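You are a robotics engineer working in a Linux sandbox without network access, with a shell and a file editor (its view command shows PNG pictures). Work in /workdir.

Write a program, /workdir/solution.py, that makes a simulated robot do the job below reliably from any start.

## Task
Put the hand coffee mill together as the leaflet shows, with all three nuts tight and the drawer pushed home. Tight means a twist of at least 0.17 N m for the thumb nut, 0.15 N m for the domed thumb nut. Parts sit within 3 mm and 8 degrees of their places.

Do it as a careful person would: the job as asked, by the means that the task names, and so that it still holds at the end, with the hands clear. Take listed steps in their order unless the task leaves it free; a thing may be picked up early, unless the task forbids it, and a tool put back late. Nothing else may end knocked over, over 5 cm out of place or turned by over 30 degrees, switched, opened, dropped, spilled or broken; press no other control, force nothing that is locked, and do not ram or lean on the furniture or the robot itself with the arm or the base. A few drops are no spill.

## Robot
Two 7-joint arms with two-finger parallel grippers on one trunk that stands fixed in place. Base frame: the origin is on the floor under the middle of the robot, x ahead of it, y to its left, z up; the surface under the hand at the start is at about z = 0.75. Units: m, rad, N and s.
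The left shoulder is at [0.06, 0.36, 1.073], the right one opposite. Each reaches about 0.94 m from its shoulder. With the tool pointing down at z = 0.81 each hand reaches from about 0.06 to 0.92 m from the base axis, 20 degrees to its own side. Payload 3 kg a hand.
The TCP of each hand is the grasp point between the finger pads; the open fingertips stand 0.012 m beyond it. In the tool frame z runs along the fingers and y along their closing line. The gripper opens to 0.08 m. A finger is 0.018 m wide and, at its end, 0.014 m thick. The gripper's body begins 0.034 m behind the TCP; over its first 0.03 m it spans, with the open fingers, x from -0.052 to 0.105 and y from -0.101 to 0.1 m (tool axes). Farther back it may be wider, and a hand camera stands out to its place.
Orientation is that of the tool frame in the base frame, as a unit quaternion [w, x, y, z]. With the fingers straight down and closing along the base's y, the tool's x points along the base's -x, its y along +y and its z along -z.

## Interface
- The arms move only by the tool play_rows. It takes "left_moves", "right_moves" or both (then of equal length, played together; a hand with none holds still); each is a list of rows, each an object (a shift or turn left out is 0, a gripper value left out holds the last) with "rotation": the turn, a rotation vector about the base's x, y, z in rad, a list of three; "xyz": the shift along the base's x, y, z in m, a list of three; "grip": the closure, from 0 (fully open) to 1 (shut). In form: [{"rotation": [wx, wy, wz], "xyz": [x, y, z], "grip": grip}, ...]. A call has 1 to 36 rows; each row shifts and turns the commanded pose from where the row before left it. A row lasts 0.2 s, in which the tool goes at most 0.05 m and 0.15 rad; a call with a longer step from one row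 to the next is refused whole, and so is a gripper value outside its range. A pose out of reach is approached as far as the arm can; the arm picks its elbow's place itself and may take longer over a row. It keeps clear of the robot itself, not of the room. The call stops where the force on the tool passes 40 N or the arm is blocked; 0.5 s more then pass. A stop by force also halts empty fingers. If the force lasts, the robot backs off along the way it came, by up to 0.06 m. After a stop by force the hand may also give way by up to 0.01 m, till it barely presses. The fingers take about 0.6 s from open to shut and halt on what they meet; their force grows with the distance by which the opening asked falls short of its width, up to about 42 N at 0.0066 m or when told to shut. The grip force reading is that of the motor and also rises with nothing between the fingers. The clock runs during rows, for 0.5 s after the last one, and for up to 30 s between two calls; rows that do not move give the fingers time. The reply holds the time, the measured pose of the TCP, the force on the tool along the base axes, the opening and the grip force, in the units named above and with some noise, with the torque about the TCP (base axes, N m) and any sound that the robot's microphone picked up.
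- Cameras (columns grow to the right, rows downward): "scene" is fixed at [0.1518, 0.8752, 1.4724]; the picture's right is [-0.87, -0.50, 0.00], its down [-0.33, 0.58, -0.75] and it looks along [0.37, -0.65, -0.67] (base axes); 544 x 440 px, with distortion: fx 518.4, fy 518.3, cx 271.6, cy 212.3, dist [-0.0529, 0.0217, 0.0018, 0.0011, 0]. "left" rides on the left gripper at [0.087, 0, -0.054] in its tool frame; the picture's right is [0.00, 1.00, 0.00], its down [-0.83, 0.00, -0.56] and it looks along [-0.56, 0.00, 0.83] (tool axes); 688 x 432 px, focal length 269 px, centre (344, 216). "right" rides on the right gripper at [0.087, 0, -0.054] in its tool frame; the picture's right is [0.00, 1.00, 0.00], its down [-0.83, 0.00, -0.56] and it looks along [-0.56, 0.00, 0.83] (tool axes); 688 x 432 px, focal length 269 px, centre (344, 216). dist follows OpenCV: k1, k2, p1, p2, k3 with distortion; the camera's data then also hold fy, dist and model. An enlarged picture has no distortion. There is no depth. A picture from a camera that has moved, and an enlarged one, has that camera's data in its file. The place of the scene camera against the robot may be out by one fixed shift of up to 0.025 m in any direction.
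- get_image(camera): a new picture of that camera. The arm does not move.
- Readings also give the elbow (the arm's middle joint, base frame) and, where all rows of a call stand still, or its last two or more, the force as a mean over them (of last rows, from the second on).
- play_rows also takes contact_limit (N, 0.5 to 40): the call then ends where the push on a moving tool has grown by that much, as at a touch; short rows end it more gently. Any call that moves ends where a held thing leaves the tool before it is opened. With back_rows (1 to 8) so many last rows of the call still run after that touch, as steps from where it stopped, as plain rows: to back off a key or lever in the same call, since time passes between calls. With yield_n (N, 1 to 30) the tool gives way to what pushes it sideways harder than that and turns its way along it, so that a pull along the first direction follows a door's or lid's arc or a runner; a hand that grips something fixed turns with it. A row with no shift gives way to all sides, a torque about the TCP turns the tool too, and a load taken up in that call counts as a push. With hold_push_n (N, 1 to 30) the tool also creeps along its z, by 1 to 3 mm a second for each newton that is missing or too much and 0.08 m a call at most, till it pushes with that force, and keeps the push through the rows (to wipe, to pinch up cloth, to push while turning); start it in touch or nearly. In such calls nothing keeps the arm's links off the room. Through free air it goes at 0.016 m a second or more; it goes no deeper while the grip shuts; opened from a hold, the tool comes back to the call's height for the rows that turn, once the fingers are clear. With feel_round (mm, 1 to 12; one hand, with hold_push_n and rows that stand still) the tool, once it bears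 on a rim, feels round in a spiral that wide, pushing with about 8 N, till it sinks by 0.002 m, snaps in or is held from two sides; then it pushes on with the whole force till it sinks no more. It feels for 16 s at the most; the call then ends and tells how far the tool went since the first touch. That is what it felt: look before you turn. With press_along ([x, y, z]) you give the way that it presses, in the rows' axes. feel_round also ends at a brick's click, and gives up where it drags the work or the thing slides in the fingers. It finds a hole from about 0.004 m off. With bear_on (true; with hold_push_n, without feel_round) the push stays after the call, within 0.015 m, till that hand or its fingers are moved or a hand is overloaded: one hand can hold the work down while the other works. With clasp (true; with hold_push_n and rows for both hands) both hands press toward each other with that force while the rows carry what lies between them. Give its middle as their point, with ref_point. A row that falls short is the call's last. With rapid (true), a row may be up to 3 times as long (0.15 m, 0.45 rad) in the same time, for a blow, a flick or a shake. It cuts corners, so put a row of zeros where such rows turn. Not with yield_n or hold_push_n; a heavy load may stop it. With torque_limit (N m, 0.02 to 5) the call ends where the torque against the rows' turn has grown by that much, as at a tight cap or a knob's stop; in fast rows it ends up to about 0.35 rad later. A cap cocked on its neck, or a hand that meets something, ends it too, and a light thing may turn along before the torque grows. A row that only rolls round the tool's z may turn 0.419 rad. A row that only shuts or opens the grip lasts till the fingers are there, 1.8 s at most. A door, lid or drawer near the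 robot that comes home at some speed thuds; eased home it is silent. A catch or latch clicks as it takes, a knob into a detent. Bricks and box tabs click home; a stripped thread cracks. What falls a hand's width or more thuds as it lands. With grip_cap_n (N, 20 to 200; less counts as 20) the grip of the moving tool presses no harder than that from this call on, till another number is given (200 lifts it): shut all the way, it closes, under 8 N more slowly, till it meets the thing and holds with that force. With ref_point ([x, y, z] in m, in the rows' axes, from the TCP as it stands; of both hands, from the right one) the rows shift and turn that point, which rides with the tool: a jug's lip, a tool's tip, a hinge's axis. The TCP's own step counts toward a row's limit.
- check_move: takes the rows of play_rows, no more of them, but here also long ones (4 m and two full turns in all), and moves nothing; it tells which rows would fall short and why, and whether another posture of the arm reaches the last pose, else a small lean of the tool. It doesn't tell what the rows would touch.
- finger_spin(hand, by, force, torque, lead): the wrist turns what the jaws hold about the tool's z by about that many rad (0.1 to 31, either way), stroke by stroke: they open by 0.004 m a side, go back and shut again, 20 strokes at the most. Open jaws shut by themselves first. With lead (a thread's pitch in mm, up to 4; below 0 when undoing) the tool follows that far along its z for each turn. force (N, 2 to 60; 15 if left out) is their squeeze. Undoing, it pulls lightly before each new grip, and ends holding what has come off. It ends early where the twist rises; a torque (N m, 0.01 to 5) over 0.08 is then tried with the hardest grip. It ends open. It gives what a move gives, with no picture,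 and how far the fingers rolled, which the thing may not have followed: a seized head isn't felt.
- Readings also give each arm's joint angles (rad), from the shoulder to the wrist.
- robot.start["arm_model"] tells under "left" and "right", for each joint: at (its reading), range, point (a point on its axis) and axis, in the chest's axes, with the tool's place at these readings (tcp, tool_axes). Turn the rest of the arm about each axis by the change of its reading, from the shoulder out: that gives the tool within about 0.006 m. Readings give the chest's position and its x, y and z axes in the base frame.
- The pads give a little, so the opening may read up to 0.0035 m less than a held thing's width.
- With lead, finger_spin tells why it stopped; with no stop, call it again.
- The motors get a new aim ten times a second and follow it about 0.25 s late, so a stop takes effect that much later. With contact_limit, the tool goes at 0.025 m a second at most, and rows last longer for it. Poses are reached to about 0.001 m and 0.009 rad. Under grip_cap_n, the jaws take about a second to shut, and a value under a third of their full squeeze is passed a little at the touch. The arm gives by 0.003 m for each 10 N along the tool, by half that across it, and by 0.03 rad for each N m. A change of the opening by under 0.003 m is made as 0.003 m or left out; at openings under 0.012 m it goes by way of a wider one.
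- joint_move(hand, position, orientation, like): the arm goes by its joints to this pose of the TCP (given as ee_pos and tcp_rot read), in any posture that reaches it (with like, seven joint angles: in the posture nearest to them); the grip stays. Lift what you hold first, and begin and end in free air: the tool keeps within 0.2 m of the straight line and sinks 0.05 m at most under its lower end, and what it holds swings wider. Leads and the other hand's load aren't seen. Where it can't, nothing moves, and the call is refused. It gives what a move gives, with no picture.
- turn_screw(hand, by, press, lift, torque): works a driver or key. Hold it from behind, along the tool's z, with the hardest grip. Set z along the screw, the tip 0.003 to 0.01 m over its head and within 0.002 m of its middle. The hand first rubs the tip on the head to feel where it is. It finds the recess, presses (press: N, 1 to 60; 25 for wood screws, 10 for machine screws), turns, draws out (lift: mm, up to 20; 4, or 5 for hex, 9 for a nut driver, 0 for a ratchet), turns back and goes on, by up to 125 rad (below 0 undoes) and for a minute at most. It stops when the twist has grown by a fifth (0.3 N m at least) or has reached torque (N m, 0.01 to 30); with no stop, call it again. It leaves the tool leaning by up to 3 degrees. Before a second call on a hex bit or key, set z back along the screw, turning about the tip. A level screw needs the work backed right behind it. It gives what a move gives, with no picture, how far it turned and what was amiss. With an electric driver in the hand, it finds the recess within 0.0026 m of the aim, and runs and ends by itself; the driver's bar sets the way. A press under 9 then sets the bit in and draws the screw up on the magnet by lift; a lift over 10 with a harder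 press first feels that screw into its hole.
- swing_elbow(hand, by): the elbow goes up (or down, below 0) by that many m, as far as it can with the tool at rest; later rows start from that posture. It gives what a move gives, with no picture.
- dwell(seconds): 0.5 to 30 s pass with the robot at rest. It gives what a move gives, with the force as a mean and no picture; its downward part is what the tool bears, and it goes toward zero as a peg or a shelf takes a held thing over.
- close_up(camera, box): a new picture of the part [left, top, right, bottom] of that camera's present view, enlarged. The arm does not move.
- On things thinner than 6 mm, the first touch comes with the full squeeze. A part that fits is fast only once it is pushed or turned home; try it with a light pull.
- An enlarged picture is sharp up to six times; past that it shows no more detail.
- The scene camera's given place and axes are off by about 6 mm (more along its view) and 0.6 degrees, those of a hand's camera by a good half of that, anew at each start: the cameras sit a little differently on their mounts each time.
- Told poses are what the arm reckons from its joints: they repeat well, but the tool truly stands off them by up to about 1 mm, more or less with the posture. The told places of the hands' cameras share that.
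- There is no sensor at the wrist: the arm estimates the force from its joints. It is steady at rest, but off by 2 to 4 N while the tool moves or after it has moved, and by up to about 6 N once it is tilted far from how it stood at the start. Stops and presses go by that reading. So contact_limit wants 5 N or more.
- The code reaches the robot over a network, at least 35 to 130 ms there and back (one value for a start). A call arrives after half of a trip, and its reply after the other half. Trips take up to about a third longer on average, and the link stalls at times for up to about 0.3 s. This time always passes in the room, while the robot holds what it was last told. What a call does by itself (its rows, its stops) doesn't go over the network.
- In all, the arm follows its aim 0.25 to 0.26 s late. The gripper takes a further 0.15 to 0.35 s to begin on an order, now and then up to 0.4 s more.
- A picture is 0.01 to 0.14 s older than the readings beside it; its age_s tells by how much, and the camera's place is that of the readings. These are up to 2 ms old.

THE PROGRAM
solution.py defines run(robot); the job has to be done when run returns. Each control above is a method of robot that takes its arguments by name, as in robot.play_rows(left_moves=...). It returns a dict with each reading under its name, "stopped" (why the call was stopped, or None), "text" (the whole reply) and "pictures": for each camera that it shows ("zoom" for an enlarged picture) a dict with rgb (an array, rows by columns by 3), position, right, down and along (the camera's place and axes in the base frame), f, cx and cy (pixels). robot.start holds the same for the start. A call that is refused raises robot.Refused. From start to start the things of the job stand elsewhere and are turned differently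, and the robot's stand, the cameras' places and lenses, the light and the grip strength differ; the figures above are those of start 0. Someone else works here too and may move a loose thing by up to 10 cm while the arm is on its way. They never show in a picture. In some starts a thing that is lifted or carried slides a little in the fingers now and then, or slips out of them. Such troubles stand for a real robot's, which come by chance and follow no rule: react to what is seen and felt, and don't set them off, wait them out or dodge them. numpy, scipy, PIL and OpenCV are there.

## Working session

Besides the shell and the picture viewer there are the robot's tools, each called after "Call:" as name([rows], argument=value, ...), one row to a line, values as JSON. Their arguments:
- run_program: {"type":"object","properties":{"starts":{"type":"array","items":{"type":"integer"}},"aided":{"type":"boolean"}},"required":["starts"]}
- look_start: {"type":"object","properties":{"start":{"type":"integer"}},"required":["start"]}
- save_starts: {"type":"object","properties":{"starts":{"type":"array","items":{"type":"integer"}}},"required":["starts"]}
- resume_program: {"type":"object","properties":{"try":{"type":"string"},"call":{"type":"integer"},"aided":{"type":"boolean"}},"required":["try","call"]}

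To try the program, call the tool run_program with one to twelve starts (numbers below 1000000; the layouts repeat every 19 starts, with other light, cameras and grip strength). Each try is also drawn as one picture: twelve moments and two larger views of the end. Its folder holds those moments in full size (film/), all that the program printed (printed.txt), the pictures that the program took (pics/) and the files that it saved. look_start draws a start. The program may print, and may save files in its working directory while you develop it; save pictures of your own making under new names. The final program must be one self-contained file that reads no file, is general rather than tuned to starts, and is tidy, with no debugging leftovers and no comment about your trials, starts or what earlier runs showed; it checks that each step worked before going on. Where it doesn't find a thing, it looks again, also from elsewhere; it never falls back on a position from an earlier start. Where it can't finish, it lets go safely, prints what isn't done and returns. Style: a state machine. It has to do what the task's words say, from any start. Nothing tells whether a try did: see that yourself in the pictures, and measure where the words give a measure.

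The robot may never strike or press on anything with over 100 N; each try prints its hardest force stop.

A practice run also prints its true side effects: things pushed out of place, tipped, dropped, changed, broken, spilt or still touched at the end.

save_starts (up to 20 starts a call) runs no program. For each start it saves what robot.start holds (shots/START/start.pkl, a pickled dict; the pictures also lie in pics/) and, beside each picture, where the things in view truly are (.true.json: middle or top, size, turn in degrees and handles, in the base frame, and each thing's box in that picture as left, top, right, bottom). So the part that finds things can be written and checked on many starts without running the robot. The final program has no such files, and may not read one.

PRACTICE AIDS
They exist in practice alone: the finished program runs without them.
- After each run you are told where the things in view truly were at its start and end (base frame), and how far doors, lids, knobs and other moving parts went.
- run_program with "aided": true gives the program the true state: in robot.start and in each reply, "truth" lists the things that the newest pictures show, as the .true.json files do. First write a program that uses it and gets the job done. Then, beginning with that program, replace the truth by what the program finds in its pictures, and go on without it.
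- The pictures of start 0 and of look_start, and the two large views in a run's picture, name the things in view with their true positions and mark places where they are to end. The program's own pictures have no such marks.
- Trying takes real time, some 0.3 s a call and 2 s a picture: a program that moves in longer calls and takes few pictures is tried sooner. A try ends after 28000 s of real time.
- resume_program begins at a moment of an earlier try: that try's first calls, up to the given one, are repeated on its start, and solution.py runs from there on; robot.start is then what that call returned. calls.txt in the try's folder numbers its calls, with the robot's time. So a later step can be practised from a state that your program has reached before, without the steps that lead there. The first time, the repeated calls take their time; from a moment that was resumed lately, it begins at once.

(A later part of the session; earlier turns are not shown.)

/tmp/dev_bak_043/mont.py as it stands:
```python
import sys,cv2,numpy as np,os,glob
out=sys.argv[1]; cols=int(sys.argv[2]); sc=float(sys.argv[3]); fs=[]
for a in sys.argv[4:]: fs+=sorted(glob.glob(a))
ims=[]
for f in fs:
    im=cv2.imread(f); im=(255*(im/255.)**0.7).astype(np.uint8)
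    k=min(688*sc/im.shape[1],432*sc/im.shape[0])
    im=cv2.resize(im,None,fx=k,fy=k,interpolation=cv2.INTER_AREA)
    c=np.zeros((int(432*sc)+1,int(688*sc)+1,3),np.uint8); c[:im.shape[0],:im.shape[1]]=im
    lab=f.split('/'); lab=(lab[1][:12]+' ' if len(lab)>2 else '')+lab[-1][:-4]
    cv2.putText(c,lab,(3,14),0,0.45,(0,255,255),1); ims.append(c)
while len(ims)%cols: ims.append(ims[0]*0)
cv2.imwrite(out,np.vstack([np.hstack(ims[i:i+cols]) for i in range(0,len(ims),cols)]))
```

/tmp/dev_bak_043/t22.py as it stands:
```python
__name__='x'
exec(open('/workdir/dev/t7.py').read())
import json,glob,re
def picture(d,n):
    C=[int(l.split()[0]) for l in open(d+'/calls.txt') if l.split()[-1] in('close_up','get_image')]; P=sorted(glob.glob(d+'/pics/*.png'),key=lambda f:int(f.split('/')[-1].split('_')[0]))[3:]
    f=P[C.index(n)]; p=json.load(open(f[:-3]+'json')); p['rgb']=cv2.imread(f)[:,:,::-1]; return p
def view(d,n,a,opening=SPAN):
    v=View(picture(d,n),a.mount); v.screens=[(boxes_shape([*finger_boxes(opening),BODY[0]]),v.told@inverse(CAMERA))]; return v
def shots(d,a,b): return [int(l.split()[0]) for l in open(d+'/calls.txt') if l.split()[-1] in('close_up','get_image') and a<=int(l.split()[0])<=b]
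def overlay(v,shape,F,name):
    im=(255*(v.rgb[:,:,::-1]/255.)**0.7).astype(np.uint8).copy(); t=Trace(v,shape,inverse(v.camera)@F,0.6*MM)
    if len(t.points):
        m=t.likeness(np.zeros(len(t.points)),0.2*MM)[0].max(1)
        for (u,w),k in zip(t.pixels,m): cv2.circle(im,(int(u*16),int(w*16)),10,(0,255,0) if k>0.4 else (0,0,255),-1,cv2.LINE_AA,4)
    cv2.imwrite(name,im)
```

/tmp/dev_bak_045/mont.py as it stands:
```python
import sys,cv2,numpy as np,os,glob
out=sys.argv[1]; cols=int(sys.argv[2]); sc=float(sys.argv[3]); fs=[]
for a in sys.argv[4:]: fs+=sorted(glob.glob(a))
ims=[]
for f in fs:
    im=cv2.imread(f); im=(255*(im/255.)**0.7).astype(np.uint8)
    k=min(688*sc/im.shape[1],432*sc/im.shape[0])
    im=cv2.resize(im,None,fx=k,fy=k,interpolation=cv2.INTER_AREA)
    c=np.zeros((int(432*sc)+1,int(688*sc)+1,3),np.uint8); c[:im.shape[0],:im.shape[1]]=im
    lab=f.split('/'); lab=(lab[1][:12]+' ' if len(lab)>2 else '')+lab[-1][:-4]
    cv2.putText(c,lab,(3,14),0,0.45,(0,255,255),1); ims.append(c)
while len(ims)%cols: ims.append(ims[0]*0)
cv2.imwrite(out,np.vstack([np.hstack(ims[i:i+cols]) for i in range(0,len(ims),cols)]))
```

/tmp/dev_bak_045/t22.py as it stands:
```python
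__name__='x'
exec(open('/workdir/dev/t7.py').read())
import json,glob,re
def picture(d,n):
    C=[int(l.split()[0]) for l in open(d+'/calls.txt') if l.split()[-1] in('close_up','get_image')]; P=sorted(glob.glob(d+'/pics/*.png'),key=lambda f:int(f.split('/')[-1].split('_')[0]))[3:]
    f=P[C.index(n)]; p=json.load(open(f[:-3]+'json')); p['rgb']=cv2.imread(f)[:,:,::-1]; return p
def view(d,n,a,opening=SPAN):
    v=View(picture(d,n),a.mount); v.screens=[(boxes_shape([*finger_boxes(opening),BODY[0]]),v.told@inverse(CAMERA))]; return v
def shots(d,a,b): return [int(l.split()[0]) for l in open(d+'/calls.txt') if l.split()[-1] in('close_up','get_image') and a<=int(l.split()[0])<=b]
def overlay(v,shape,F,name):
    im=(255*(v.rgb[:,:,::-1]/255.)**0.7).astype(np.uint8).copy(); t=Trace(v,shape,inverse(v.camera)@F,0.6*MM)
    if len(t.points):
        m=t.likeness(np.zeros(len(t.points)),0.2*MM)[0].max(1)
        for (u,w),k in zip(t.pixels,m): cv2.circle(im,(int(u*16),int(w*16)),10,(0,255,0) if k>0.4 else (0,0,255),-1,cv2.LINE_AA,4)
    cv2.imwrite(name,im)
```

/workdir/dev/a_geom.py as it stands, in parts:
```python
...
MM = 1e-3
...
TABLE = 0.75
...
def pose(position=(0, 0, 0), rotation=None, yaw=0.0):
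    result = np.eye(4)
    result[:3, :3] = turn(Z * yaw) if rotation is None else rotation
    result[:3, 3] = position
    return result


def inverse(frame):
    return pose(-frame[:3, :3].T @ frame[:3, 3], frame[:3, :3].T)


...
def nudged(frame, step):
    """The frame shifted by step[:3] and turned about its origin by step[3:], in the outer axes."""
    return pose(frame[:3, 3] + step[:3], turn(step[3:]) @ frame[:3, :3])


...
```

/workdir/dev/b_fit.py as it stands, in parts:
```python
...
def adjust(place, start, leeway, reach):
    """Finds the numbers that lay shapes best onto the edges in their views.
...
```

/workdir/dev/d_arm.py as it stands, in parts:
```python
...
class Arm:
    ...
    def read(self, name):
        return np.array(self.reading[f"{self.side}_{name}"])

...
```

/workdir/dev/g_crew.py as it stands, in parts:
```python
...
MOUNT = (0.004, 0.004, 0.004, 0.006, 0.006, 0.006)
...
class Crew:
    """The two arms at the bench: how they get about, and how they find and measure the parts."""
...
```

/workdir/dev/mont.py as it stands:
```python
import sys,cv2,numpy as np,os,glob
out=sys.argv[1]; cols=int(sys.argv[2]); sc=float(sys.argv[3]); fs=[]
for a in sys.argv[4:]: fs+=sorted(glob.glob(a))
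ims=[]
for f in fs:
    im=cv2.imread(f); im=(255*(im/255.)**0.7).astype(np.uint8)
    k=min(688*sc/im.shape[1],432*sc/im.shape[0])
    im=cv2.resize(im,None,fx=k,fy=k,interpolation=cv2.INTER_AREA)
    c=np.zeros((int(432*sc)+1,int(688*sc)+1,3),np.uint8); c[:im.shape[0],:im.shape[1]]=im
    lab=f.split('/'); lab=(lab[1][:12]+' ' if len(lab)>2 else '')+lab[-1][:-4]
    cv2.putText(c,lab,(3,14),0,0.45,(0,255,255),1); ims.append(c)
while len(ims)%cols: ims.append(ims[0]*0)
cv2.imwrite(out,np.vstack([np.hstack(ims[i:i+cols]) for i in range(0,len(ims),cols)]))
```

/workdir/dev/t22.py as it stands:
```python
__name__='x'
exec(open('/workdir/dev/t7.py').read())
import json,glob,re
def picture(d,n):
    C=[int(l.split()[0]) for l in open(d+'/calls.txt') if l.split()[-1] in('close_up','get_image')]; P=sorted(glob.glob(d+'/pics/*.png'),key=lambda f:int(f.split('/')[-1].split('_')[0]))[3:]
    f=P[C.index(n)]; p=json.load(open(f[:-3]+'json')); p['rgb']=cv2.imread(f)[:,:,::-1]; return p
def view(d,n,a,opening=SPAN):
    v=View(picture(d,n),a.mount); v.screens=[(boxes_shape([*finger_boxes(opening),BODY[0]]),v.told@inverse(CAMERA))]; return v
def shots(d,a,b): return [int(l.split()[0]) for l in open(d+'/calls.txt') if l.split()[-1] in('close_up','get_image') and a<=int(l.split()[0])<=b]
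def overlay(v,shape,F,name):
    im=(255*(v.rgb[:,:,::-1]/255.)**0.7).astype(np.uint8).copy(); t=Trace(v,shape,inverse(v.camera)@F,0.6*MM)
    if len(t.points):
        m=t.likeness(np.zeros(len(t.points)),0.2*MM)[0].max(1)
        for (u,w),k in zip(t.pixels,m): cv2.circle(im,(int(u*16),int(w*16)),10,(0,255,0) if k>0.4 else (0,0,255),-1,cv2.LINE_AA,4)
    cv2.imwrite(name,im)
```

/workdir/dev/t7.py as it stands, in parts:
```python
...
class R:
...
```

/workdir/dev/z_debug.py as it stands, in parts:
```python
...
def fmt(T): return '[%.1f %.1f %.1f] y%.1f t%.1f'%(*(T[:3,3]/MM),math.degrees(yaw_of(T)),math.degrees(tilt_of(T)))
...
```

```bash
cd /workdir; cat > dev/t47.py <<'EOF'
exec(open('/workdir/dev/t22.py').read())
d='runs/046_start126'; c=Crew(R(d)); b=c.bench; p=b.case; arm=b.left
V=[view(d,k,b.left) for k in shots(d,0,39)][::3]
C=[view(d,k,b.left) for k in shots(d,40,48)]
def fit(views,guess,reach,m0=np.eye(4),L=MOUNT):
    def place(n):
        frame,mount=nudged(guess,n[:6]),nudged(m0,n[6:]); return [(v,p.shape,inverse(v.told@mount)@frame) for v in views]
    t=time.time(); n,met=adjust(place,np.zeros(12),(0.01,0.01,0.0005,0.001,0.001,0.05,*L),reach)
    print('  %s -> %s met %.2f'%(fmt(guess)[:-10],fmt(nudged(guess,n[:6]))[:-10],met),(n[6:9]/MM).round(1),n[9:].round(4),'%.1fs'%(time.time()-t)); return nudged(guess,n[:6]),nudged(m0,n[6:])
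G=[pose((x*MM,y*MM,TABLE),yaw=math.radians(88.7)) for x,y in((669.8,256.6),(675.9,274.6),(672.8,265.6),(674,264))]
for name,W in(('far',V),('all',V+C),('close',C)):
  for r in(.006,.012,.024):
    print(name,r)
    for g in G: f,m=fit(W,g,r)
for v in V+C: v.camera=v.told@m
for k,v in enumerate(V+C): overlay(v,p.shape,f,'/tmp/o%d.png'%k)
EOF
OMP_NUM_THREADS=1 python3 dev/t47.py; python3 dev/mont.py /tmp/m.png 3 0.6 /tmp/o[0-8].png
```

```text
far 0.006
  [669.8 256.6 750.0] yaw 88.7 -> [672.6 256.1 750.0] yaw 89.0 met 0.45 [-1.8  2.2  1. ] [-0.0012  0.0012 -0.007 ] 0.2s
  [675.9 274.6 750.0] yaw 88.7 -> [673.9 274.6 750.0] yaw 89.3 met 0.46 [-3.7  0.9  0.7] [-0.0008  0.0051 -0.0104] 0.1s
  [672.8 265.6 750.0] yaw 88.7 -> [672.9 264.9 750.0] yaw 89.1 met 0.36 [ 0.7  1.9 -0.3] [-0.0018 -0.0008 -0.0084] 0.1s
  [674.0 264.0 750.0] yaw 88.7 -> [672.8 264.4 750.0] yaw 89.1 met 0.36 [-1.1  1.4 -0. ] [-0.0029  0.002  -0.0094] 0.1s
far 0.012
  [669.8 256.6 750.0] yaw 88.7 -> [672.3 256.1 750.0] yaw 89.0 met 0.46 [-2.3  1.9  1.1] [-0.0026  0.0017 -0.009 ] 0.2s
  [675.9 274.6 750.0] yaw 88.7 -> [672.2 273.0 750.0] yaw 89.2 met 0.45 [-1.5  1.4  2.1] [-0.0054  0.0026 -0.0091] 0.2s
  [672.8 265.6 750.0] yaw 88.7 -> [674.1 265.3 750.0] yaw 88.8 met 0.61 [7.  0.7 1.9] [-0.0085  0.0028 -0.0021] 0.2s
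  [674.0 264.0 750.0] yaw 88.7 -> [674.1 265.3 750.0] yaw 88.8 met 0.61 [7.  0.7 1.9] [-0.0085  0.0028 -0.0021] 0.2s
far 0.024
  [669.8 256.6 750.0] yaw 88.7 -> [674.1 265.3 750.0] yaw 88.8 met 0.61 [7.  0.7 1.9] [-0.0085  0.0028 -0.0021] 0.2s
  [675.9 274.6 750.0] yaw 88.7 -> [674.1 265.3 750.0] yaw 88.8 met 0.61 [7.  0.7 1.9] [-0.0085  0.0028 -0.0022] 0.2s
  [672.8 265.6 750.0] yaw 88.7 -> [674.1 265.3 750.0] yaw 88.8 met 0.61 [7.  0.7 1.9] [-0.0085  0.0028 -0.0021] 0.2s
  [674.0 264.0 750.0] yaw 88.7 -> [674.1 265.3 750.0] yaw 88.8 met 0.61 [7.  0.7 1.9] [-0.0085  0.0028 -0.0022] 0.2s
all 0.006
  [669.8 256.6 750.0] yaw 88.7 -> [671.2 257.2 749.0] yaw 88.6 met 0.33 [-1.   0.6  1.2] [-0.0012  0.0028 -0.0007] 0.3s
  [675.9 274.6 750.0] yaw 88.7 -> [674.3 273.5 748.5] yaw 89.2 met 0.39 [-2.9  3.8  1.7] [ 0.006   0.0063 -0.0088] 0.3s
  [672.8 265.6 750.0] yaw 88.7 -> [673.8 264.9 749.0] yaw 89.0 met 0.34 [2.6 3.2 0.6] [ 0.0013 -0.0024 -0.0047] 0.2s
  [674.0 264.0 750.0] yaw 88.7 -> [673.8 264.8 749.0] yaw 88.9 met 0.34 [2.  3.3 0.8] [ 0.0017 -0.0014 -0.0049] 0.3s
all 0.012
  [669.8 256.6 750.0] yaw 88.7 -> [673.6 259.9 749.2] yaw 88.9 met 0.41 [2.2 1.6 2.2] [-0.0047  0.0017 -0.0036] 0.3s
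  [675.9 274.6 750.0] yaw 88.7 -> [673.9 268.8 749.2] yaw 89.0 met 0.43 [1.7 2.  1.6] [-0.0029  0.0067 -0.0049] 0.3s
  [672.8 265.6 750.0] yaw 88.7 -> [674.0 264.9 749.4] yaw 88.8 met 0.62 [6.5 1.4 1.8] [-0.0065  0.0039 -0.0023] 0.3s
  [674.0 264.0 750.0] yaw 88.7 -> [674.0 264.9 749.4] yaw 88.8 met 0.62 [6.5 1.4 1.8] [-0.0065  0.0039 -0.0023] 0.3s
all 0.024
  [669.8 256.6 750.0] yaw 88.7 -> [674.0 264.9 749.4] yaw 88.8 met 0.62 [6.5 1.4 1.8] [-0.0065  0.0039 -0.0023] 0.4s
  [675.9 274.6 750.0] yaw 88.7 -> [674.0 264.9 749.4] yaw 88.8 met 0.62 [6.5 1.4 1.8] [-0.0065  0.0039 -0.0023] 0.3s
  [672.8 265.6 750.0] yaw 88.7 -> [674.0 264.9 749.4] yaw 88.8 met 0.62 [6.5 1.4 1.8] [-0.0065  0.0039 -0.0023] 0.4s
  [674.0 264.0 750.0] yaw 88.7 -> [674.0 264.9 749.4] yaw 88.8 met 0.62 [6.5 1.4 1.8] [-0.0065  0.0039 -0.0023] 0.4s
close 0.006
  [669.8 256.6 750.0] yaw 88.7 -> [669.1 259.1 750.2] yaw 88.6 met 0.31 [ 1.5 -1.6 -1.2] [-0.0092  0.0009  0.0009] 0.1s
  [675.9 274.6 750.0] yaw 88.7 -> [678.8 272.5 749.7] yaw 88.5 met 0.38 [-1.1 -1.9 -1.5] [-0.0051  0.0031  0.0021] 0.1s
  [672.8 265.6 750.0] yaw 88.7 -> [672.2 266.6 749.9] yaw 88.7 met 0.42 [ 4.6  0.6 -0.2] [-0.0072  0.0039 -0.0007] 0.1s
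  [674.0 264.0 750.0] yaw 88.7 -> [673.8 265.1 750.1] yaw 88.7 met 0.38 [2.2 2.  1. ] [-0.0064  0.0016 -0.0007] 0.1s
close 0.012
  [669.8 256.6 750.0] yaw 88.7 -> [674.0 264.8 749.2] yaw 88.7 met 0.67 [6.7 1.4 1.8] [-0.0063  0.0032 -0.0008] 0.1s
  [675.9 274.6 750.0] yaw 88.7 -> [674.0 264.8 749.2] yaw 88.7 met 0.67 [6.7 1.4 1.8] [-0.0063  0.0032 -0.0008] 0.2s
  [672.8 265.6 750.0] yaw 88.7 -> [674.0 264.8 749.2] yaw 88.7 met 0.67 [6.7 1.4 1.8] [-0.0063  0.0032 -0.0008] 0.1s
  [674.0 264.0 750.0] yaw 88.7 -> [674.0 264.8 749.2] yaw 88.7 met 0.67 [6.7 1.4 1.8] [-0.0063  0.0032 -0.0008] 0.1s
close 0.024
  [669.8 256.6 750.0] yaw 88.7 -> [674.0 264.8 749.2] yaw 88.7 met 0.67 [6.7 1.4 1.8] [-0.0063  0.0032 -0.0008] 0.2s
  [675.9 274.6 750.0] yaw 88.7 -> [674.0 264.8 749.2] yaw 88.7 met 0.67 [6.7 1.4 1.8] [-0.0063  0.0032 -0.0008] 0.2s
  [672.8 265.6 750.0] yaw 88.7 -> [674.0 264.8 749.2] yaw 88.7 met 0.67 [6.7 1.4 1.8] [-0.0063  0.0032 -0.0008] 0.2s
  [674.0 264.0 750.0] yaw 88.7 -> [674.0 264.8 749.2] yaw 88.7 met 0.67 [6.7 1.4 1.8] [-0.0063  0.0032 -0.0008] 0.2s
```

```bash
cd /workdir; cat dev/build.sh; wc dev/*.py | tail -70 | grep -v ' dev/t[0-9]'; cat dev/g_crew.py
```

```text
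#!/bin/sh
cd /workdir/dev && cat a_geom.py b_fit.py e_find.py c_parts.py d_arm.py f_plan.py g_crew.py h_job.py $1 > ../solution.py && python3 -m py_compile ../solution.py && rm -rf ../__pycache__
   623   4701  35999 dev/f_plan.py
   482   3197  25845 dev/g_crew.py
   471   2480  22515 dev/h_job.py
    30     94   1626 dev/lay.py
    50    138   2320 dev/lib0.py
    84    325   4938 dev/mock.py
    13     41    714 dev/mont.py
    14     22    631 dev/mosaic.py
    26    131   2063 dev/off.py
    40     93   2140 dev/rect.py
    13     63    690 dev/st.py
     8     29    342 dev/sv.py
    16     55    969 dev/tv.py
   105    347   6546 dev/x1.py
    23     61   1289 dev/x2.py
    47    159   3152 dev/x3.py
    16     38    969 dev/x4.py
    16     36    888 dev/x5.py
   110    428   6876 dev/z_debug.py
    19     82   1116 dev/z_drop.py
    14     51    740 dev/z_res.py
    12     23    354 dev/z_x1.py
  4449  24393 247321 total


# --------------------------------------------------------------------------- getting about and looking

# Where the left camera looks down on the table from: its place, and the hand's heading and lean.
STATIONS = [*(((0.5, y, 1.2), 0, 0.46) for y in (0.55, 0.27, 0)),
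            *(((0.75, y, 1.2), 0.9 * y - 3.1, 0.6) for y in (0, 0.28, 0.56))]
STEPS = (0 * X, -0.07 * X, 0.07 * Y)       # from a station to the places near it that give depth to its view
PERCHES = LID + np.array([-LID, 1, 1, 1, 14, 27, 40])       # the heights at which a fallen part may lie there, mm
TABLE_TOP = np.array([[0.2, -0.3], [1.0, 0.85]])

# How far a pose may be out along and about the base's axes, by what is known of it.
LYING = (0.005, 0.005, 0.001, 0.003, 0.003, 0.08)
ANYHOW = (0.003, 0.003, 0.003, 0.04, 0.04, 0.04)
ROUGHLY = (0.006, 0.006, 0.003, 0.12, 0.12, 0.2)
SEATED = (0.001, 0.001, 0.002, 0.03, 0.03, 0.04)
ON_AXIS = (0.0004, 0.0004, 0.003, 0.01, 0.01, 0.04)
MOUNT = (0.004, 0.004, 0.004, 0.006, 0.006, 0.006)
SAGS = (0.12, 0.27)             # the angles by which a part may well have given way in the fingers
SLIDES = (0.007, 0.014, 0.02)   # and how far it may have slid down in them
BESIDE = [5 * MM * level(angle) for angle in (0.4, 2.5, 4.6)]
DISTINCT, EVIDENT = 0.24, 55 * MM       # see distinctness and evidence
# The share of its edges by which a part is worth a closer look, counts as found, and as found beyond doubt.
FAINT, SEEN, PLAIN = 0.33, 0.45, 0.62
BETTER = 0.08                   # how much more of them a less likely pose has to show


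class NoWay(Setback):
    """An arm cannot get to where it was to go."""


def upright(frame):
    return pose((*frame[:2, 3], TABLE), yaw=yaw_of(frame))


def distinctness(shape, views, frame):
    """How much better the views bear out a shape at a frame than just beside it; one view alone counts for less."""
    beside = [support(laid([shape], views, shifted(frame, step))) for step in BESIDE]
    showing = sum(view.shows(carry(frame, shape.points[::9])).mean() > 0.3 for view in views)
    return (support(laid([shape], views, frame)) - np.mean(beside)) * min(showing / 2, 1)


def evidence(shape, views, frame):
    """The length of the edges that the views show of a shape at a frame, over what they show just beside it."""
    here, *beside = (matches(laid([shape], views, shifted(frame, step))) for step in (0 * X, *BESIDE))
    return (here.sum() - len(here) * np.mean([one.sum() / max(len(one), 1) for one in beside])) * shape.spacing


def best_turn(shape, views, frame, most):
    """The frame turned about its z, by no more than so much, if the views plainly favour that; else the frame."""
    turns = [frame @ pose(yaw=angle) for angle in np.linspace(-most, most, 145)]
    scores = [(matches(laid([shape], views, one), 0.3 * MM) - 0.3).sum() for one in turns]
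    return turns[np.argmax(scores)] if max(scores) > max(*scores[69:76], 0) + 10 else frame


def swung(frame, grip, angles):
    """A part's frame, swung either way by these angles about the line between the pads that grip it."""
    tool = frame @ grip
    return [pivoted(frame, carry(tool, Z * 7 * MM), tool[:3, 1] * angle * side) for angle in angles for side in (1, -1)]


def unlike(part, findings, most):
    """The frames of so many of the first findings, but for those in which a part lies as in an earlier one."""
    frames = []
    for _, frame in findings:
        steps = (inverse(one) @ frame for one in frames)
        if len(frames) < most and not any(np.linalg.norm(step[:3, 3]) < 8 * MM and tilt_of(step) < 0.3 and
                                          abs(wrap(yaw_of(step), 2 * math.pi / part.symmetry)) < 0.3 for step in steps):
            frames.append(frame)
    return frames


def tint_factor(part, views, frame, white):
    """How well the colour at a frame suits a part, from 0 to 1, in the view where it does so best."""
    if part.tint is None:
        return 1
    tints = [tint for tint in (view.tint(part.shape, frame, white) for view in views) if tint is not None]
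    return max((math.exp(-(np.linalg.norm(tint - part.tint) / 0.45) ** 4) for tint in tints), default=0)


class Crew:
    """The two arms at the bench: how they get about, and how they find and measure the parts."""

    def __init__(self, robot):
        self.bench = Bench(Arm(robot, "left"), Arm(robot, "right"))
        self.hold = None
        self.first_views, self.first_seen = [], []      # the views of the first survey, and the parts that it found
        self.opening, self.square, self.ears = opening_shape(), square_shape(), ears_shape()

    # ---- getting about

    def travel(self, arm, goal, opening=None):
        """Takes an arm over everything to a goal: as it is, or with the hand righted, or after a change of posture."""
        hold = self.hold if self.hold and self.hold.arm is arm else None
        other, width = self.bench.other(arm), max(arm.opening, opening or 0)
        cloud = np.vstack([self.bench.cloud(hold and hold.part), other.cloud(other.tool, other.joints, other.opening)])
        for anew, righted in product((False, True), repeat=2):
            if anew and not righted and arm.solve(arm.aloft(goal)) is not None:
                arm.follow(self.bench.path(arm, arm.course(arm.aloft(arm.tool), 0), width, cloud, hold))
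                arm.change_posture(arm.aloft(goal))
            way = self.bench.route(arm, goal, righted, width, cloud, hold)
            if way is None:
                continue
            trail = [arm.tool, *way]
            try:
                arm.follow(way, opening)
            except Blocked:
                self.bench.cruise = min(max(self.bench.cruise, arm.tool[2, 3]) + 0.05, TABLE + 0.35)
                raise
            arm.raise_elbow()
            short = apart(arm.tool, goal)
            if short < 8 * MM:
                return
            arm.retrace(trail)
            if short < 0.06:
                break
        raise NoWay(f"the {arm.side} arm finds no way")

    def park(self, arm):
        """Takes an arm aside. Where both work at the mill, the left one is the upper and has to leave first."""
        if apart(arm.tool, arm.parking) > 0.02:
            if arm is self.bench.right:
                self.park(self.bench.left)
            self.travel(arm, arm.parking)

    def call_in(self, arm):
        """Makes an arm ready for close work."""
        self.park(self.bench.other(arm))
        if not arm.calibrated:
            self.calibrate(arm, self.circle_case(arm), [self.bench.case.frame])

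    # ---- pictures

    def screened(self, view):
        return view.put_behind([(part.shape, part.frame) for part in self.bench.seen()])

    def look(self, arm, part=None, margin=9 * MM):
        """A view from where the hand is, enlarged round a part if one is given."""
        if self.hold:
            self.hold.part.frame = self.hold.arm.tool @ inverse(self.hold.grip)
        return self.screened(arm.look(part and part.corners(margin)))

    def look_from(self, arm, tools, part=None, margin=15 * MM):
        """A view from the first of these tool poses that the arm gets to; None if there is none."""
        for tool in islice(tools, 3):
            with suppress(NoWay, Refused):
                self.travel(arm, tool, SPAN)
                return self.look(arm, part, margin)
        return None

    def tour(self, steps):
        """For each station, the views from these steps beside it."""
        arm, groups = self.bench.left, []
        self.park(self.bench.right)
        for place, heading, lean in STATIONS:
            tool = stance((0, 0, 0), heading, lean)
            tool = shifted(tool, place - (tool @ CAMERA)[:3, 3])
            groups.append([self.look_from(arm, [shifted(tool, step)]) for step in steps])
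        return [group for group in groups if all(group)]

    # ---- the case

    def circle_case(self, arm):
        """Close views of the case from each side that the arm can reach."""
        case, views = self.bench.case, []
        bearing = arm.bearing(case.frame[:3, 3])
        asides = sorted(wrap(yaw_of(case.frame) - bearing + k * math.pi / 2 - 0.7 * arm.handed) for k in range(4))
        for aside in asides[::int(arm.handed)]:
            heading = bearing + aside + 0.7 * arm.handed
            tools = self.bench.viewpoints(arm, carry(case.frame, Z * 0.07), 0.11, heading, (-0.3, 0, 0.3))
            views.append(self.look_from(arm, tools, case))
        return [view for view in views if view]

    def calibrate(self, arm, views, guesses, reach=0.012):
        """Works out together how a camera sits on its hand and where the case stands, near one of some guesses."""
        case = self.bench.case

        def fit(guess):
            def place(numbers):
                frame, mount = nudged(guess, numbers[:6]), nudged(arm.mount, numbers[6:])
                return [(view, case.shape, inverse(view.told @ mount) @ frame) for view in views]

            numbers, met = adjust(place, np.zeros(12), (0.01, 0.01, 0.0005, 0.001, 0.001, 0.05, *MOUNT), reach)
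            return met, nudged(guess, numbers[:6]), nudged(arm.mount, numbers[6:])

        fits = [fit(upright(guess)) for guess in guesses if len(views) > 1]
        met, frame, mount = max(fits, key=lambda entry: entry[0], default=(0, None, None))
        if met < SEEN:
            case.known = False
            raise Setback("the case is not to be seen")
        arm.mount, arm.calibrated = mount, True
        self.bench.note(case, frame)
        for view in views:
            view.camera = view.told @ mount

    def orient_case(self, views):
        """Of the bare case's four sides, finds the one with the drawer's opening."""
        case = self.bench.case
        if self.bench.spindle.mounted:
            return
        frames = [case.frame @ pose(yaw=k * math.pi / 2) for k in range(4)]
        tops = [support(laid([case.shape], views, frame)) for frame in frames[:2]]
        fronts = frames[int(np.argmax(tops))::2]
        self.bench.note(case, max(fronts, key=lambda frame: (matches(laid([self.opening], views, frame)) - 0.3).sum()))

    def face_case(self, arm, heading):
        """Measures the case with the hand turned about as it will be for its work there."""
        target = carry(self.bench.case.frame, Z * 0.07)
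        if self.look_from(arm, self.bench.viewpoints(arm, target, 0.11, heading, (-0.3, 0))):
            self.sight_case(arm)

    def sight_case(self, arm):
        """Measures the case afresh from where the hand is."""
        case, shapes = self.bench.case, [self.bench.case.shape, self.opening]
        view = self.look(arm, case)
        guess = shifted(upright(case.frame), Z * np.clip(case.frame[2, 3] - TABLE, -1.5 * MM, 1.5 * MM))
        for reach in (3 * MM, 12 * MM):
            frame, met = locate(shapes, [view], guess, LYING, reach)
            if met > SEEN:
                self.bench.place_case(frame)
                return
        case.known = False
        raise Setback("the case is not where it was seen")

    def sight_square(self, arm):
        """Measures where the spindle's upper end stands and, if its square is in plain sight, how that is turned;
        tells whether it is."""
        spindle = self.bench.spindle
        guess = pose(carry(self.bench.case.frame @ spindle.entry, Z * SQUARE * MM), yaw=yaw_of(spindle.frame))
        view = self.screened(arm.look(guess[:3, 3] + 0.018 * np.vstack([np.eye(3), -np.eye(3)])))
        view.screens = [screen for screen in view.screens if screen[0] is not spindle.shape]
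        fits = [locate([self.square], [view], guess @ pose(yaw=yaw), (0.002, 0.002, 0.0003, 0, 0, 0.3), 4 * MM)
                for yaw in np.radians((0, 22, 45, 67))]
        frame, met = max(fits, key=lambda fit: fit[1])
        plain = met > PLAIN and view.shows(carry(frame, list(product(*self.square.boxes[0].T)))).mean() > 0.7
        if met > SEEN:
            spindle.frame = pose(frame[:3, 3] - Z * SQUARE * MM, yaw=yaw_of(frame if plain else guess))
        return plain

    # ---- the other parts

    def fit(self, part, views, guess, leeway, reach):
        """Locates a part. The lugs alone show how the ring burr is turned, so they are looked for all round."""
        frame, met = locate([part.shape], views, guess, leeway, reach)
        turned = best_turn(self.ears, views, frame, math.pi / 2) if part is self.bench.ring else frame
        if turned is frame:
            return frame, met
        return max((frame, met), locate([part.shape], views, turned, leeway, reach), key=lambda fit: fit[1])

    def match(self, part, view, guesses, leeway, reaches, least=SEEN):
        """Gives a part the pose that a view bears out near some guesses, the likeliest first; tells if there is one."""
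        best = least
        for reach, guess in product(reaches, guesses):
            frame, met = self.fit(part, [view], guess, np.array(leeway) * reach / reaches[0], reach)
            if met > best:
                part.frame, best = frame, met + BETTER
            if best > PLAIN + BETTER / 2:
                break
        return best > least

    def sight(self, arm, part, leeway, near=(), far=()):
        """Measures a part afresh from where the hand is; it may have come to one of some near or far frames."""
        if self.match(part, self.look(arm, part), [part.frame, *near], leeway, (4 * MM, 10 * MM)):
            return True
        return (bool(far) and self.match(part, self.look(arm), far, ROUGHLY, (8 * MM,), (SEEN + PLAIN) / 2)
                and self.match(part, self.screened(arm.look(part.corners())), [part.frame], leeway, (4 * MM,)))

    def sight_crank(self, arm):
        """Measures how the mounted crank is turned, if enough of it is in sight."""
        crank = self.bench.crank
        view = self.look(arm, crank, 25 * MM)
        frame, met = locate([crank.shape], [view], best_turn(crank.shape, [view], crank.frame, 0.5),
                            (0.0005, 0.0005, 0.001, 0.01, 0.01, 0.05), 4 * MM)
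        if met > SEEN:
            crank.frame = frame

    def gauge(self):
        """Measures how the held part sits between the fingers, and tells whether it could."""
        arm, part, grip, _ = self.hold
        frame = arm.tool @ inverse(grip)
        near = [*(shifted(frame, -Z * slide) for slide in SLIDES), *swung(frame, grip, SAGS)]
        seen = self.sight(arm, part, ANYHOW, near, swung(frame, grip, np.arange(0.5, 1.9, 0.25)))
        self.hold = self.hold._replace(grip=inverse(part.frame) @ arm.tool)
        return seen

    def fits_in(self, part):
        """A test for whether a part can lie at a frame: on the table top, and neither in nor under anything else."""
        def test(frame):
            solid = carry(frame, part.shape.cloud[::7])
            taller = self.bench.fixed[self.bench.fixed[:, 2] > solid[:, 2].max() + 0.06]
            return ((taken.query(solid[solid[:, 2] > solid[:, 2].min() + 6 * MM])[0] < 3 * MM).mean() < 0.2
                    and (np.linalg.norm((taller - part.middle(frame))[:, :2], axis=1) > 8 * MM).all()
                    and part.middle(frame)[0] > NEAR_EDGE and solid[:, 2].min() > floor)

        floor = TABLE - (4 if self.bench.left.calibrated else 20) * MM
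        taken = cKDTree(np.vstack([np.zeros((1, 3)), *(one.cloud for one in self.bench.seen() if one is not part)]))
        return test

    def perches(self, places):
        """For each of many places, one of the heights over the table at which a fallen part may lie there."""
        on_lid = np.abs(carry(inverse(self.bench.case.frame), np.pad(places, ((0, 0), (0, 1))))[:, :2]).max(1) < 0.078
        return on_lid * np.resize(PERCHES, len(places)) * MM

    def shortlist(self, part, views, found, leeway, most):
        """The better of some poses found in views from afar, fitted and rated anew, the likeliest first."""
        def rated(score, frame):
            return score * tint_factor(part, views, frame, self.bench.left.white), frame

        free = self.fits_in(part)
        frames = unlike(part, ranked(rated(*entry) for entry in found if free(entry[1])), most)
        fits = filter(free, (locate([part.shape], views, frame, leeway, 6 * MM)[0] for frame in frames))
        return ranked(rated(distinctness(part.shape, views, frame), frame) for frame in fits)

    def spot(self, part, views, most=8, rests=None, area=TABLE_TOP):
        """Where views from afar may show a part on the table, upright or else in some ways of lying."""
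        views = [self.screened(view) for view in views]
        found = [entry for rest in rests or part.rests[:1] for entry in scan(views, rest, area)]
        return self.shortlist(part, views, found, LYING, most)

    def make_out(self, part, views, guesses, reach):
        """The pose within reach of some guesses that views bear out best, and how well; the part may lie in any way."""
        def likely(frame):
            return free(frame) and tint_factor(part, views, frame, self.bench.left.white) > 0.3

        def merit(frame):
            rise = lowest(part.shape, frame) - TABLE
            doubt = 0.25 + 0.05 * (tilt_of(frame) > 0.1) + 0.2 * (4 * MM < rise < 30 * MM) + (not likely(frame))
            return (matches(laid([part.shape], views, frame)) - doubt).sum()

        def best_of(frames):
            fits = (self.fit(part, views, frame, ROUGHLY, 8 * MM) for frame in frames)
            frame, met = max(fits, key=lambda fit: merit(fit[0]))
            return frame, met * likely(frame)

        free, sieve = self.fits_in(part), Sieve(part.shape, views, self.perches)
        frame, _ = best_of([*guesses, *unlike(part, sieve.sift(part.middle(guesses[0]), reach + 0.02, 100000), 8)])
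        foot = (*part.middle(frame)[:2], lowest(part.shape, frame))
        round_ones = (shifted(rest.frame, foot) for rest in part.rests if len(rest.yaws) == 1)
        return best_of([frame, *round_ones, *unlike(part, sieve.sift(part.middle(frame), 6 * MM, 30000), 6)])

    def stands(self, part, frame):
        """An arm that can look closely at a part at a frame, and its viewpoints on two sides of it."""
        target, radius = part.middle(frame), np.ptp(part.shape.bounds, axis=0).max() / 2
        for arm in self.bench.arms:
            headings = arm.bearing(target) + np.array([0.7, -0.9]) * -arm.handed
            sides = [list(islice(self.bench.viewpoints(arm, target, radius, one, (0, 0.3)), 3)) for one in headings]
            if all(sides):
                return arm, sides
        return None

    def examine(self, part, *guesses):
        """Looks whether a part lies near some guesses, first round about and then closely, and takes note of it
        if so; None if no arm can look there."""
        for margin, least in ((70 * MM, FAINT), (15 * MM, SEEN)):
            arm, sides = self.stands(part, guesses[0]) or (None, None)
            if arm is None:
                return None
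            self.call_in(arm)
            last, part.frame = part.frame, guesses[0]
            views = [view for view in (self.look_from(arm, tools, part, margin) for tools in sides) if view]
            frame, met = self.make_out(part, views, guesses, margin) if views else (None, 0)
            part.frame, guesses = last, [frame]
            if met < least or evidence(part.shape, views, frame) < EVIDENT:
                return False
        self.bench.note(part, frame)
        return True

    def confirm(self, part, spots):
        """Examines the likeliest spots till one holds the part; those that were in vain before count for less.
        A distinct one that no arm can look at from two sides is taken on trust."""
        def near(frame, place):
            return np.linalg.norm((part.middle(frame) - place)[:2]) < 15 * MM

        def promise(spot):
            return spot[0] * 0.6 ** sum(near(spot[1], place) for place in part.in_vain)

        spots, looks = sorted((spot for spot in spots if spot[0] > DISTINCT / 2), key=promise, reverse=True), 0
        while spots and looks < 3 and not part.known:
            place = part.middle(spots[0][1])
            there = self.examine(part, *(frame for _, frame in spots if near(frame, place)))
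            if there is None and promise(spots[0]) > DISTINCT:
                self.bench.note(part, spots[0][1])
            looks += there is not None
            spots = [spot for spot in spots if not near(spot[1], place)]
            part.in_vain = () if part.known else (*part.in_vain, place)
        return part.known

    def search(self, part, views, area):
        """Looks for a part in these views, lying in any way on the table or on the mill."""
        spots = self.spot(part, views, 14, part.rests, area)
        round_mill = Sieve(part.shape, views, self.perches).sift(self.bench.case.middle(), 0.16, 300000)
        return self.confirm(part, spots + self.shortlist(part, views, round_mill, ROUGHLY, 12))

    def search_table(self, part, attempt):
        """Looks for a part from all stations; if it has left its first place, only at what has changed since."""
        views = [view for view, in self.tour([STEPS[attempt % len(STEPS)]])]
        for view in views if part in self.first_seen else ():
            view.earlier = min(self.first_views, key=lambda one: apart(one.told, view.told))
            view.earlier.camera = view.earlier.told @ self.bench.left.mount
        return self.search(part, views, TABLE_TOP)

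    def search_near(self, part):
        """Looks for a part round the place where it was last."""
        arm, last = self.bench.left, np.array([*part.middle()[:2], TABLE])
        self.call_in(arm)
        views = self.circle_case(arm) if np.linalg.norm(last - self.bench.case.frame[:3, 3]) < 0.16 else []
        if views:
            self.sight_case(arm)
        for aside, lean in ((0.6, 0.45), (-2.4, 0.6)):
            tool = stance((0, 0, 0), arm.bearing(last) + aside, lean)
            tools = (shifted(tool, last + Z * 0.36 - back * level(arm.bearing(last)) - (tool @ CAMERA)[:3, 3])
                     for back in np.arange(0, 0.3, 0.04))
            views.append(self.look_from(arm, (one for one in tools if self.bench.ease(arm, [one], SPAN, self.bench.cloud()))))
        return self.search(part, [view for view in views if view], last[:2] + [[-0.216], [0.216]])

    def search_entry(self, part):
        """Looks for a part on its way into the mill, if that is where it was last."""
        entry, way = self.bench.nearest_entry(part), self.bench.way(part)
        off = (part.frame - entry)[:3, 3] * (1, 1, 0)
        return (np.linalg.norm(np.cross(off, way)) < 0.025 and np.linalg.norm(off) < 0.07
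                and self.examine(part, *(shifted(entry, way * (off @ way + step * MM)) for step in (0, 10, -10, 20))))

    def spot_case(self, far):
        """Finds the case in views from the stations."""
        arm, case = self.bench.left, self.bench.case
        mill = [part for part in self.bench.parts if part.mounted]
        for part in (case, *mill):
            part.known = False
        groups = [far] if arm.calibrated else [far[:len(far) // 2], far[len(far) // 2:]]    # alike in their errors
        spots = ranked(spot for group in groups for spot in self.spot(case, group, 5))
        for part in mill:
            part.known = True
        if not arm.calibrated:
            self.calibrate(arm, far, [frame for _, frame in spots[:4]])
        elif spots and spots[0][0] > DISTINCT / 2:
            frame, yaw = spots[0][1], yaw_of(case.frame)
            self.bench.note(case, pose(frame[:3, 3], yaw=yaw + wrap(yaw_of(frame) - yaw, math.pi / 2)))
        self.orient_case(far)

    def measure_case(self, far):
        """Measures the case, and the left camera with it, in views from the stations and in close ones."""
        views = [*map(self.screened, far), *self.circle_case(self.bench.left)]
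        self.calibrate(self.bench.left, views, [self.bench.case.frame], 6 * MM)
        self.orient_case(views)

    def find_bottles(self, views):
        """Their smooth sides show poorly in a relief, so they are looked for by their shape."""
        bottle = Part("bottle", bottle_shape(), 4, None, [])
        for score, frame in self.spot(bottle, views, 14):
            foot = carry(frame, bottle.shape.cloud[::9] * (1, 1, 0))
            if score > DISTINCT / 2 and all(covered(foot, one.cloud, 3 * MM).mean() < 0.1 for one in self.bench.seen()):
                self.bench.bottles.append(replace(bottle, shape=bottle_shape(), frame=frame, known=True))

    def survey(self):
        """Finds the parts, the largest first, and the relief of everything else on the table."""
        def reliefs():
            for view in (view for group in groups for view in group):
                view.camera = view.told @ bench.left.mount
            return np.vstack([relief(group) for group in groups])

        bench, groups = self.bench, self.tour(STEPS)
        firsts = [group[0] for group in groups]
        self.spot_case(firsts)
        bench.raise_skyline(reliefs())
        self.measure_case(firsts)
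        points = reliefs()
        bench.bottles.clear()
        bench.raise_skyline(points)
        wanted = [part for part in (bench.drawer, bench.hopper, bench.crank, bench.ring, bench.spindle, bench.collar,
                                    *bench.nuts, bench.dome) if not part.known]
        for part in wanted:
            spots = self.spot(part, firsts)
            if spots and spots[0][0] > DISTINCT:
                bench.note(part, spots[0][1])
        self.find_bottles(firsts)
        bench.raise_skyline(points)
        for part in wanted:
            if not part.known:
                self.confirm(part, self.spot(part, firsts))
        bench.raise_skyline(points)
        if not self.first_views:
            self.first_views, self.first_seen = sum(groups, []), bench.seen()
```

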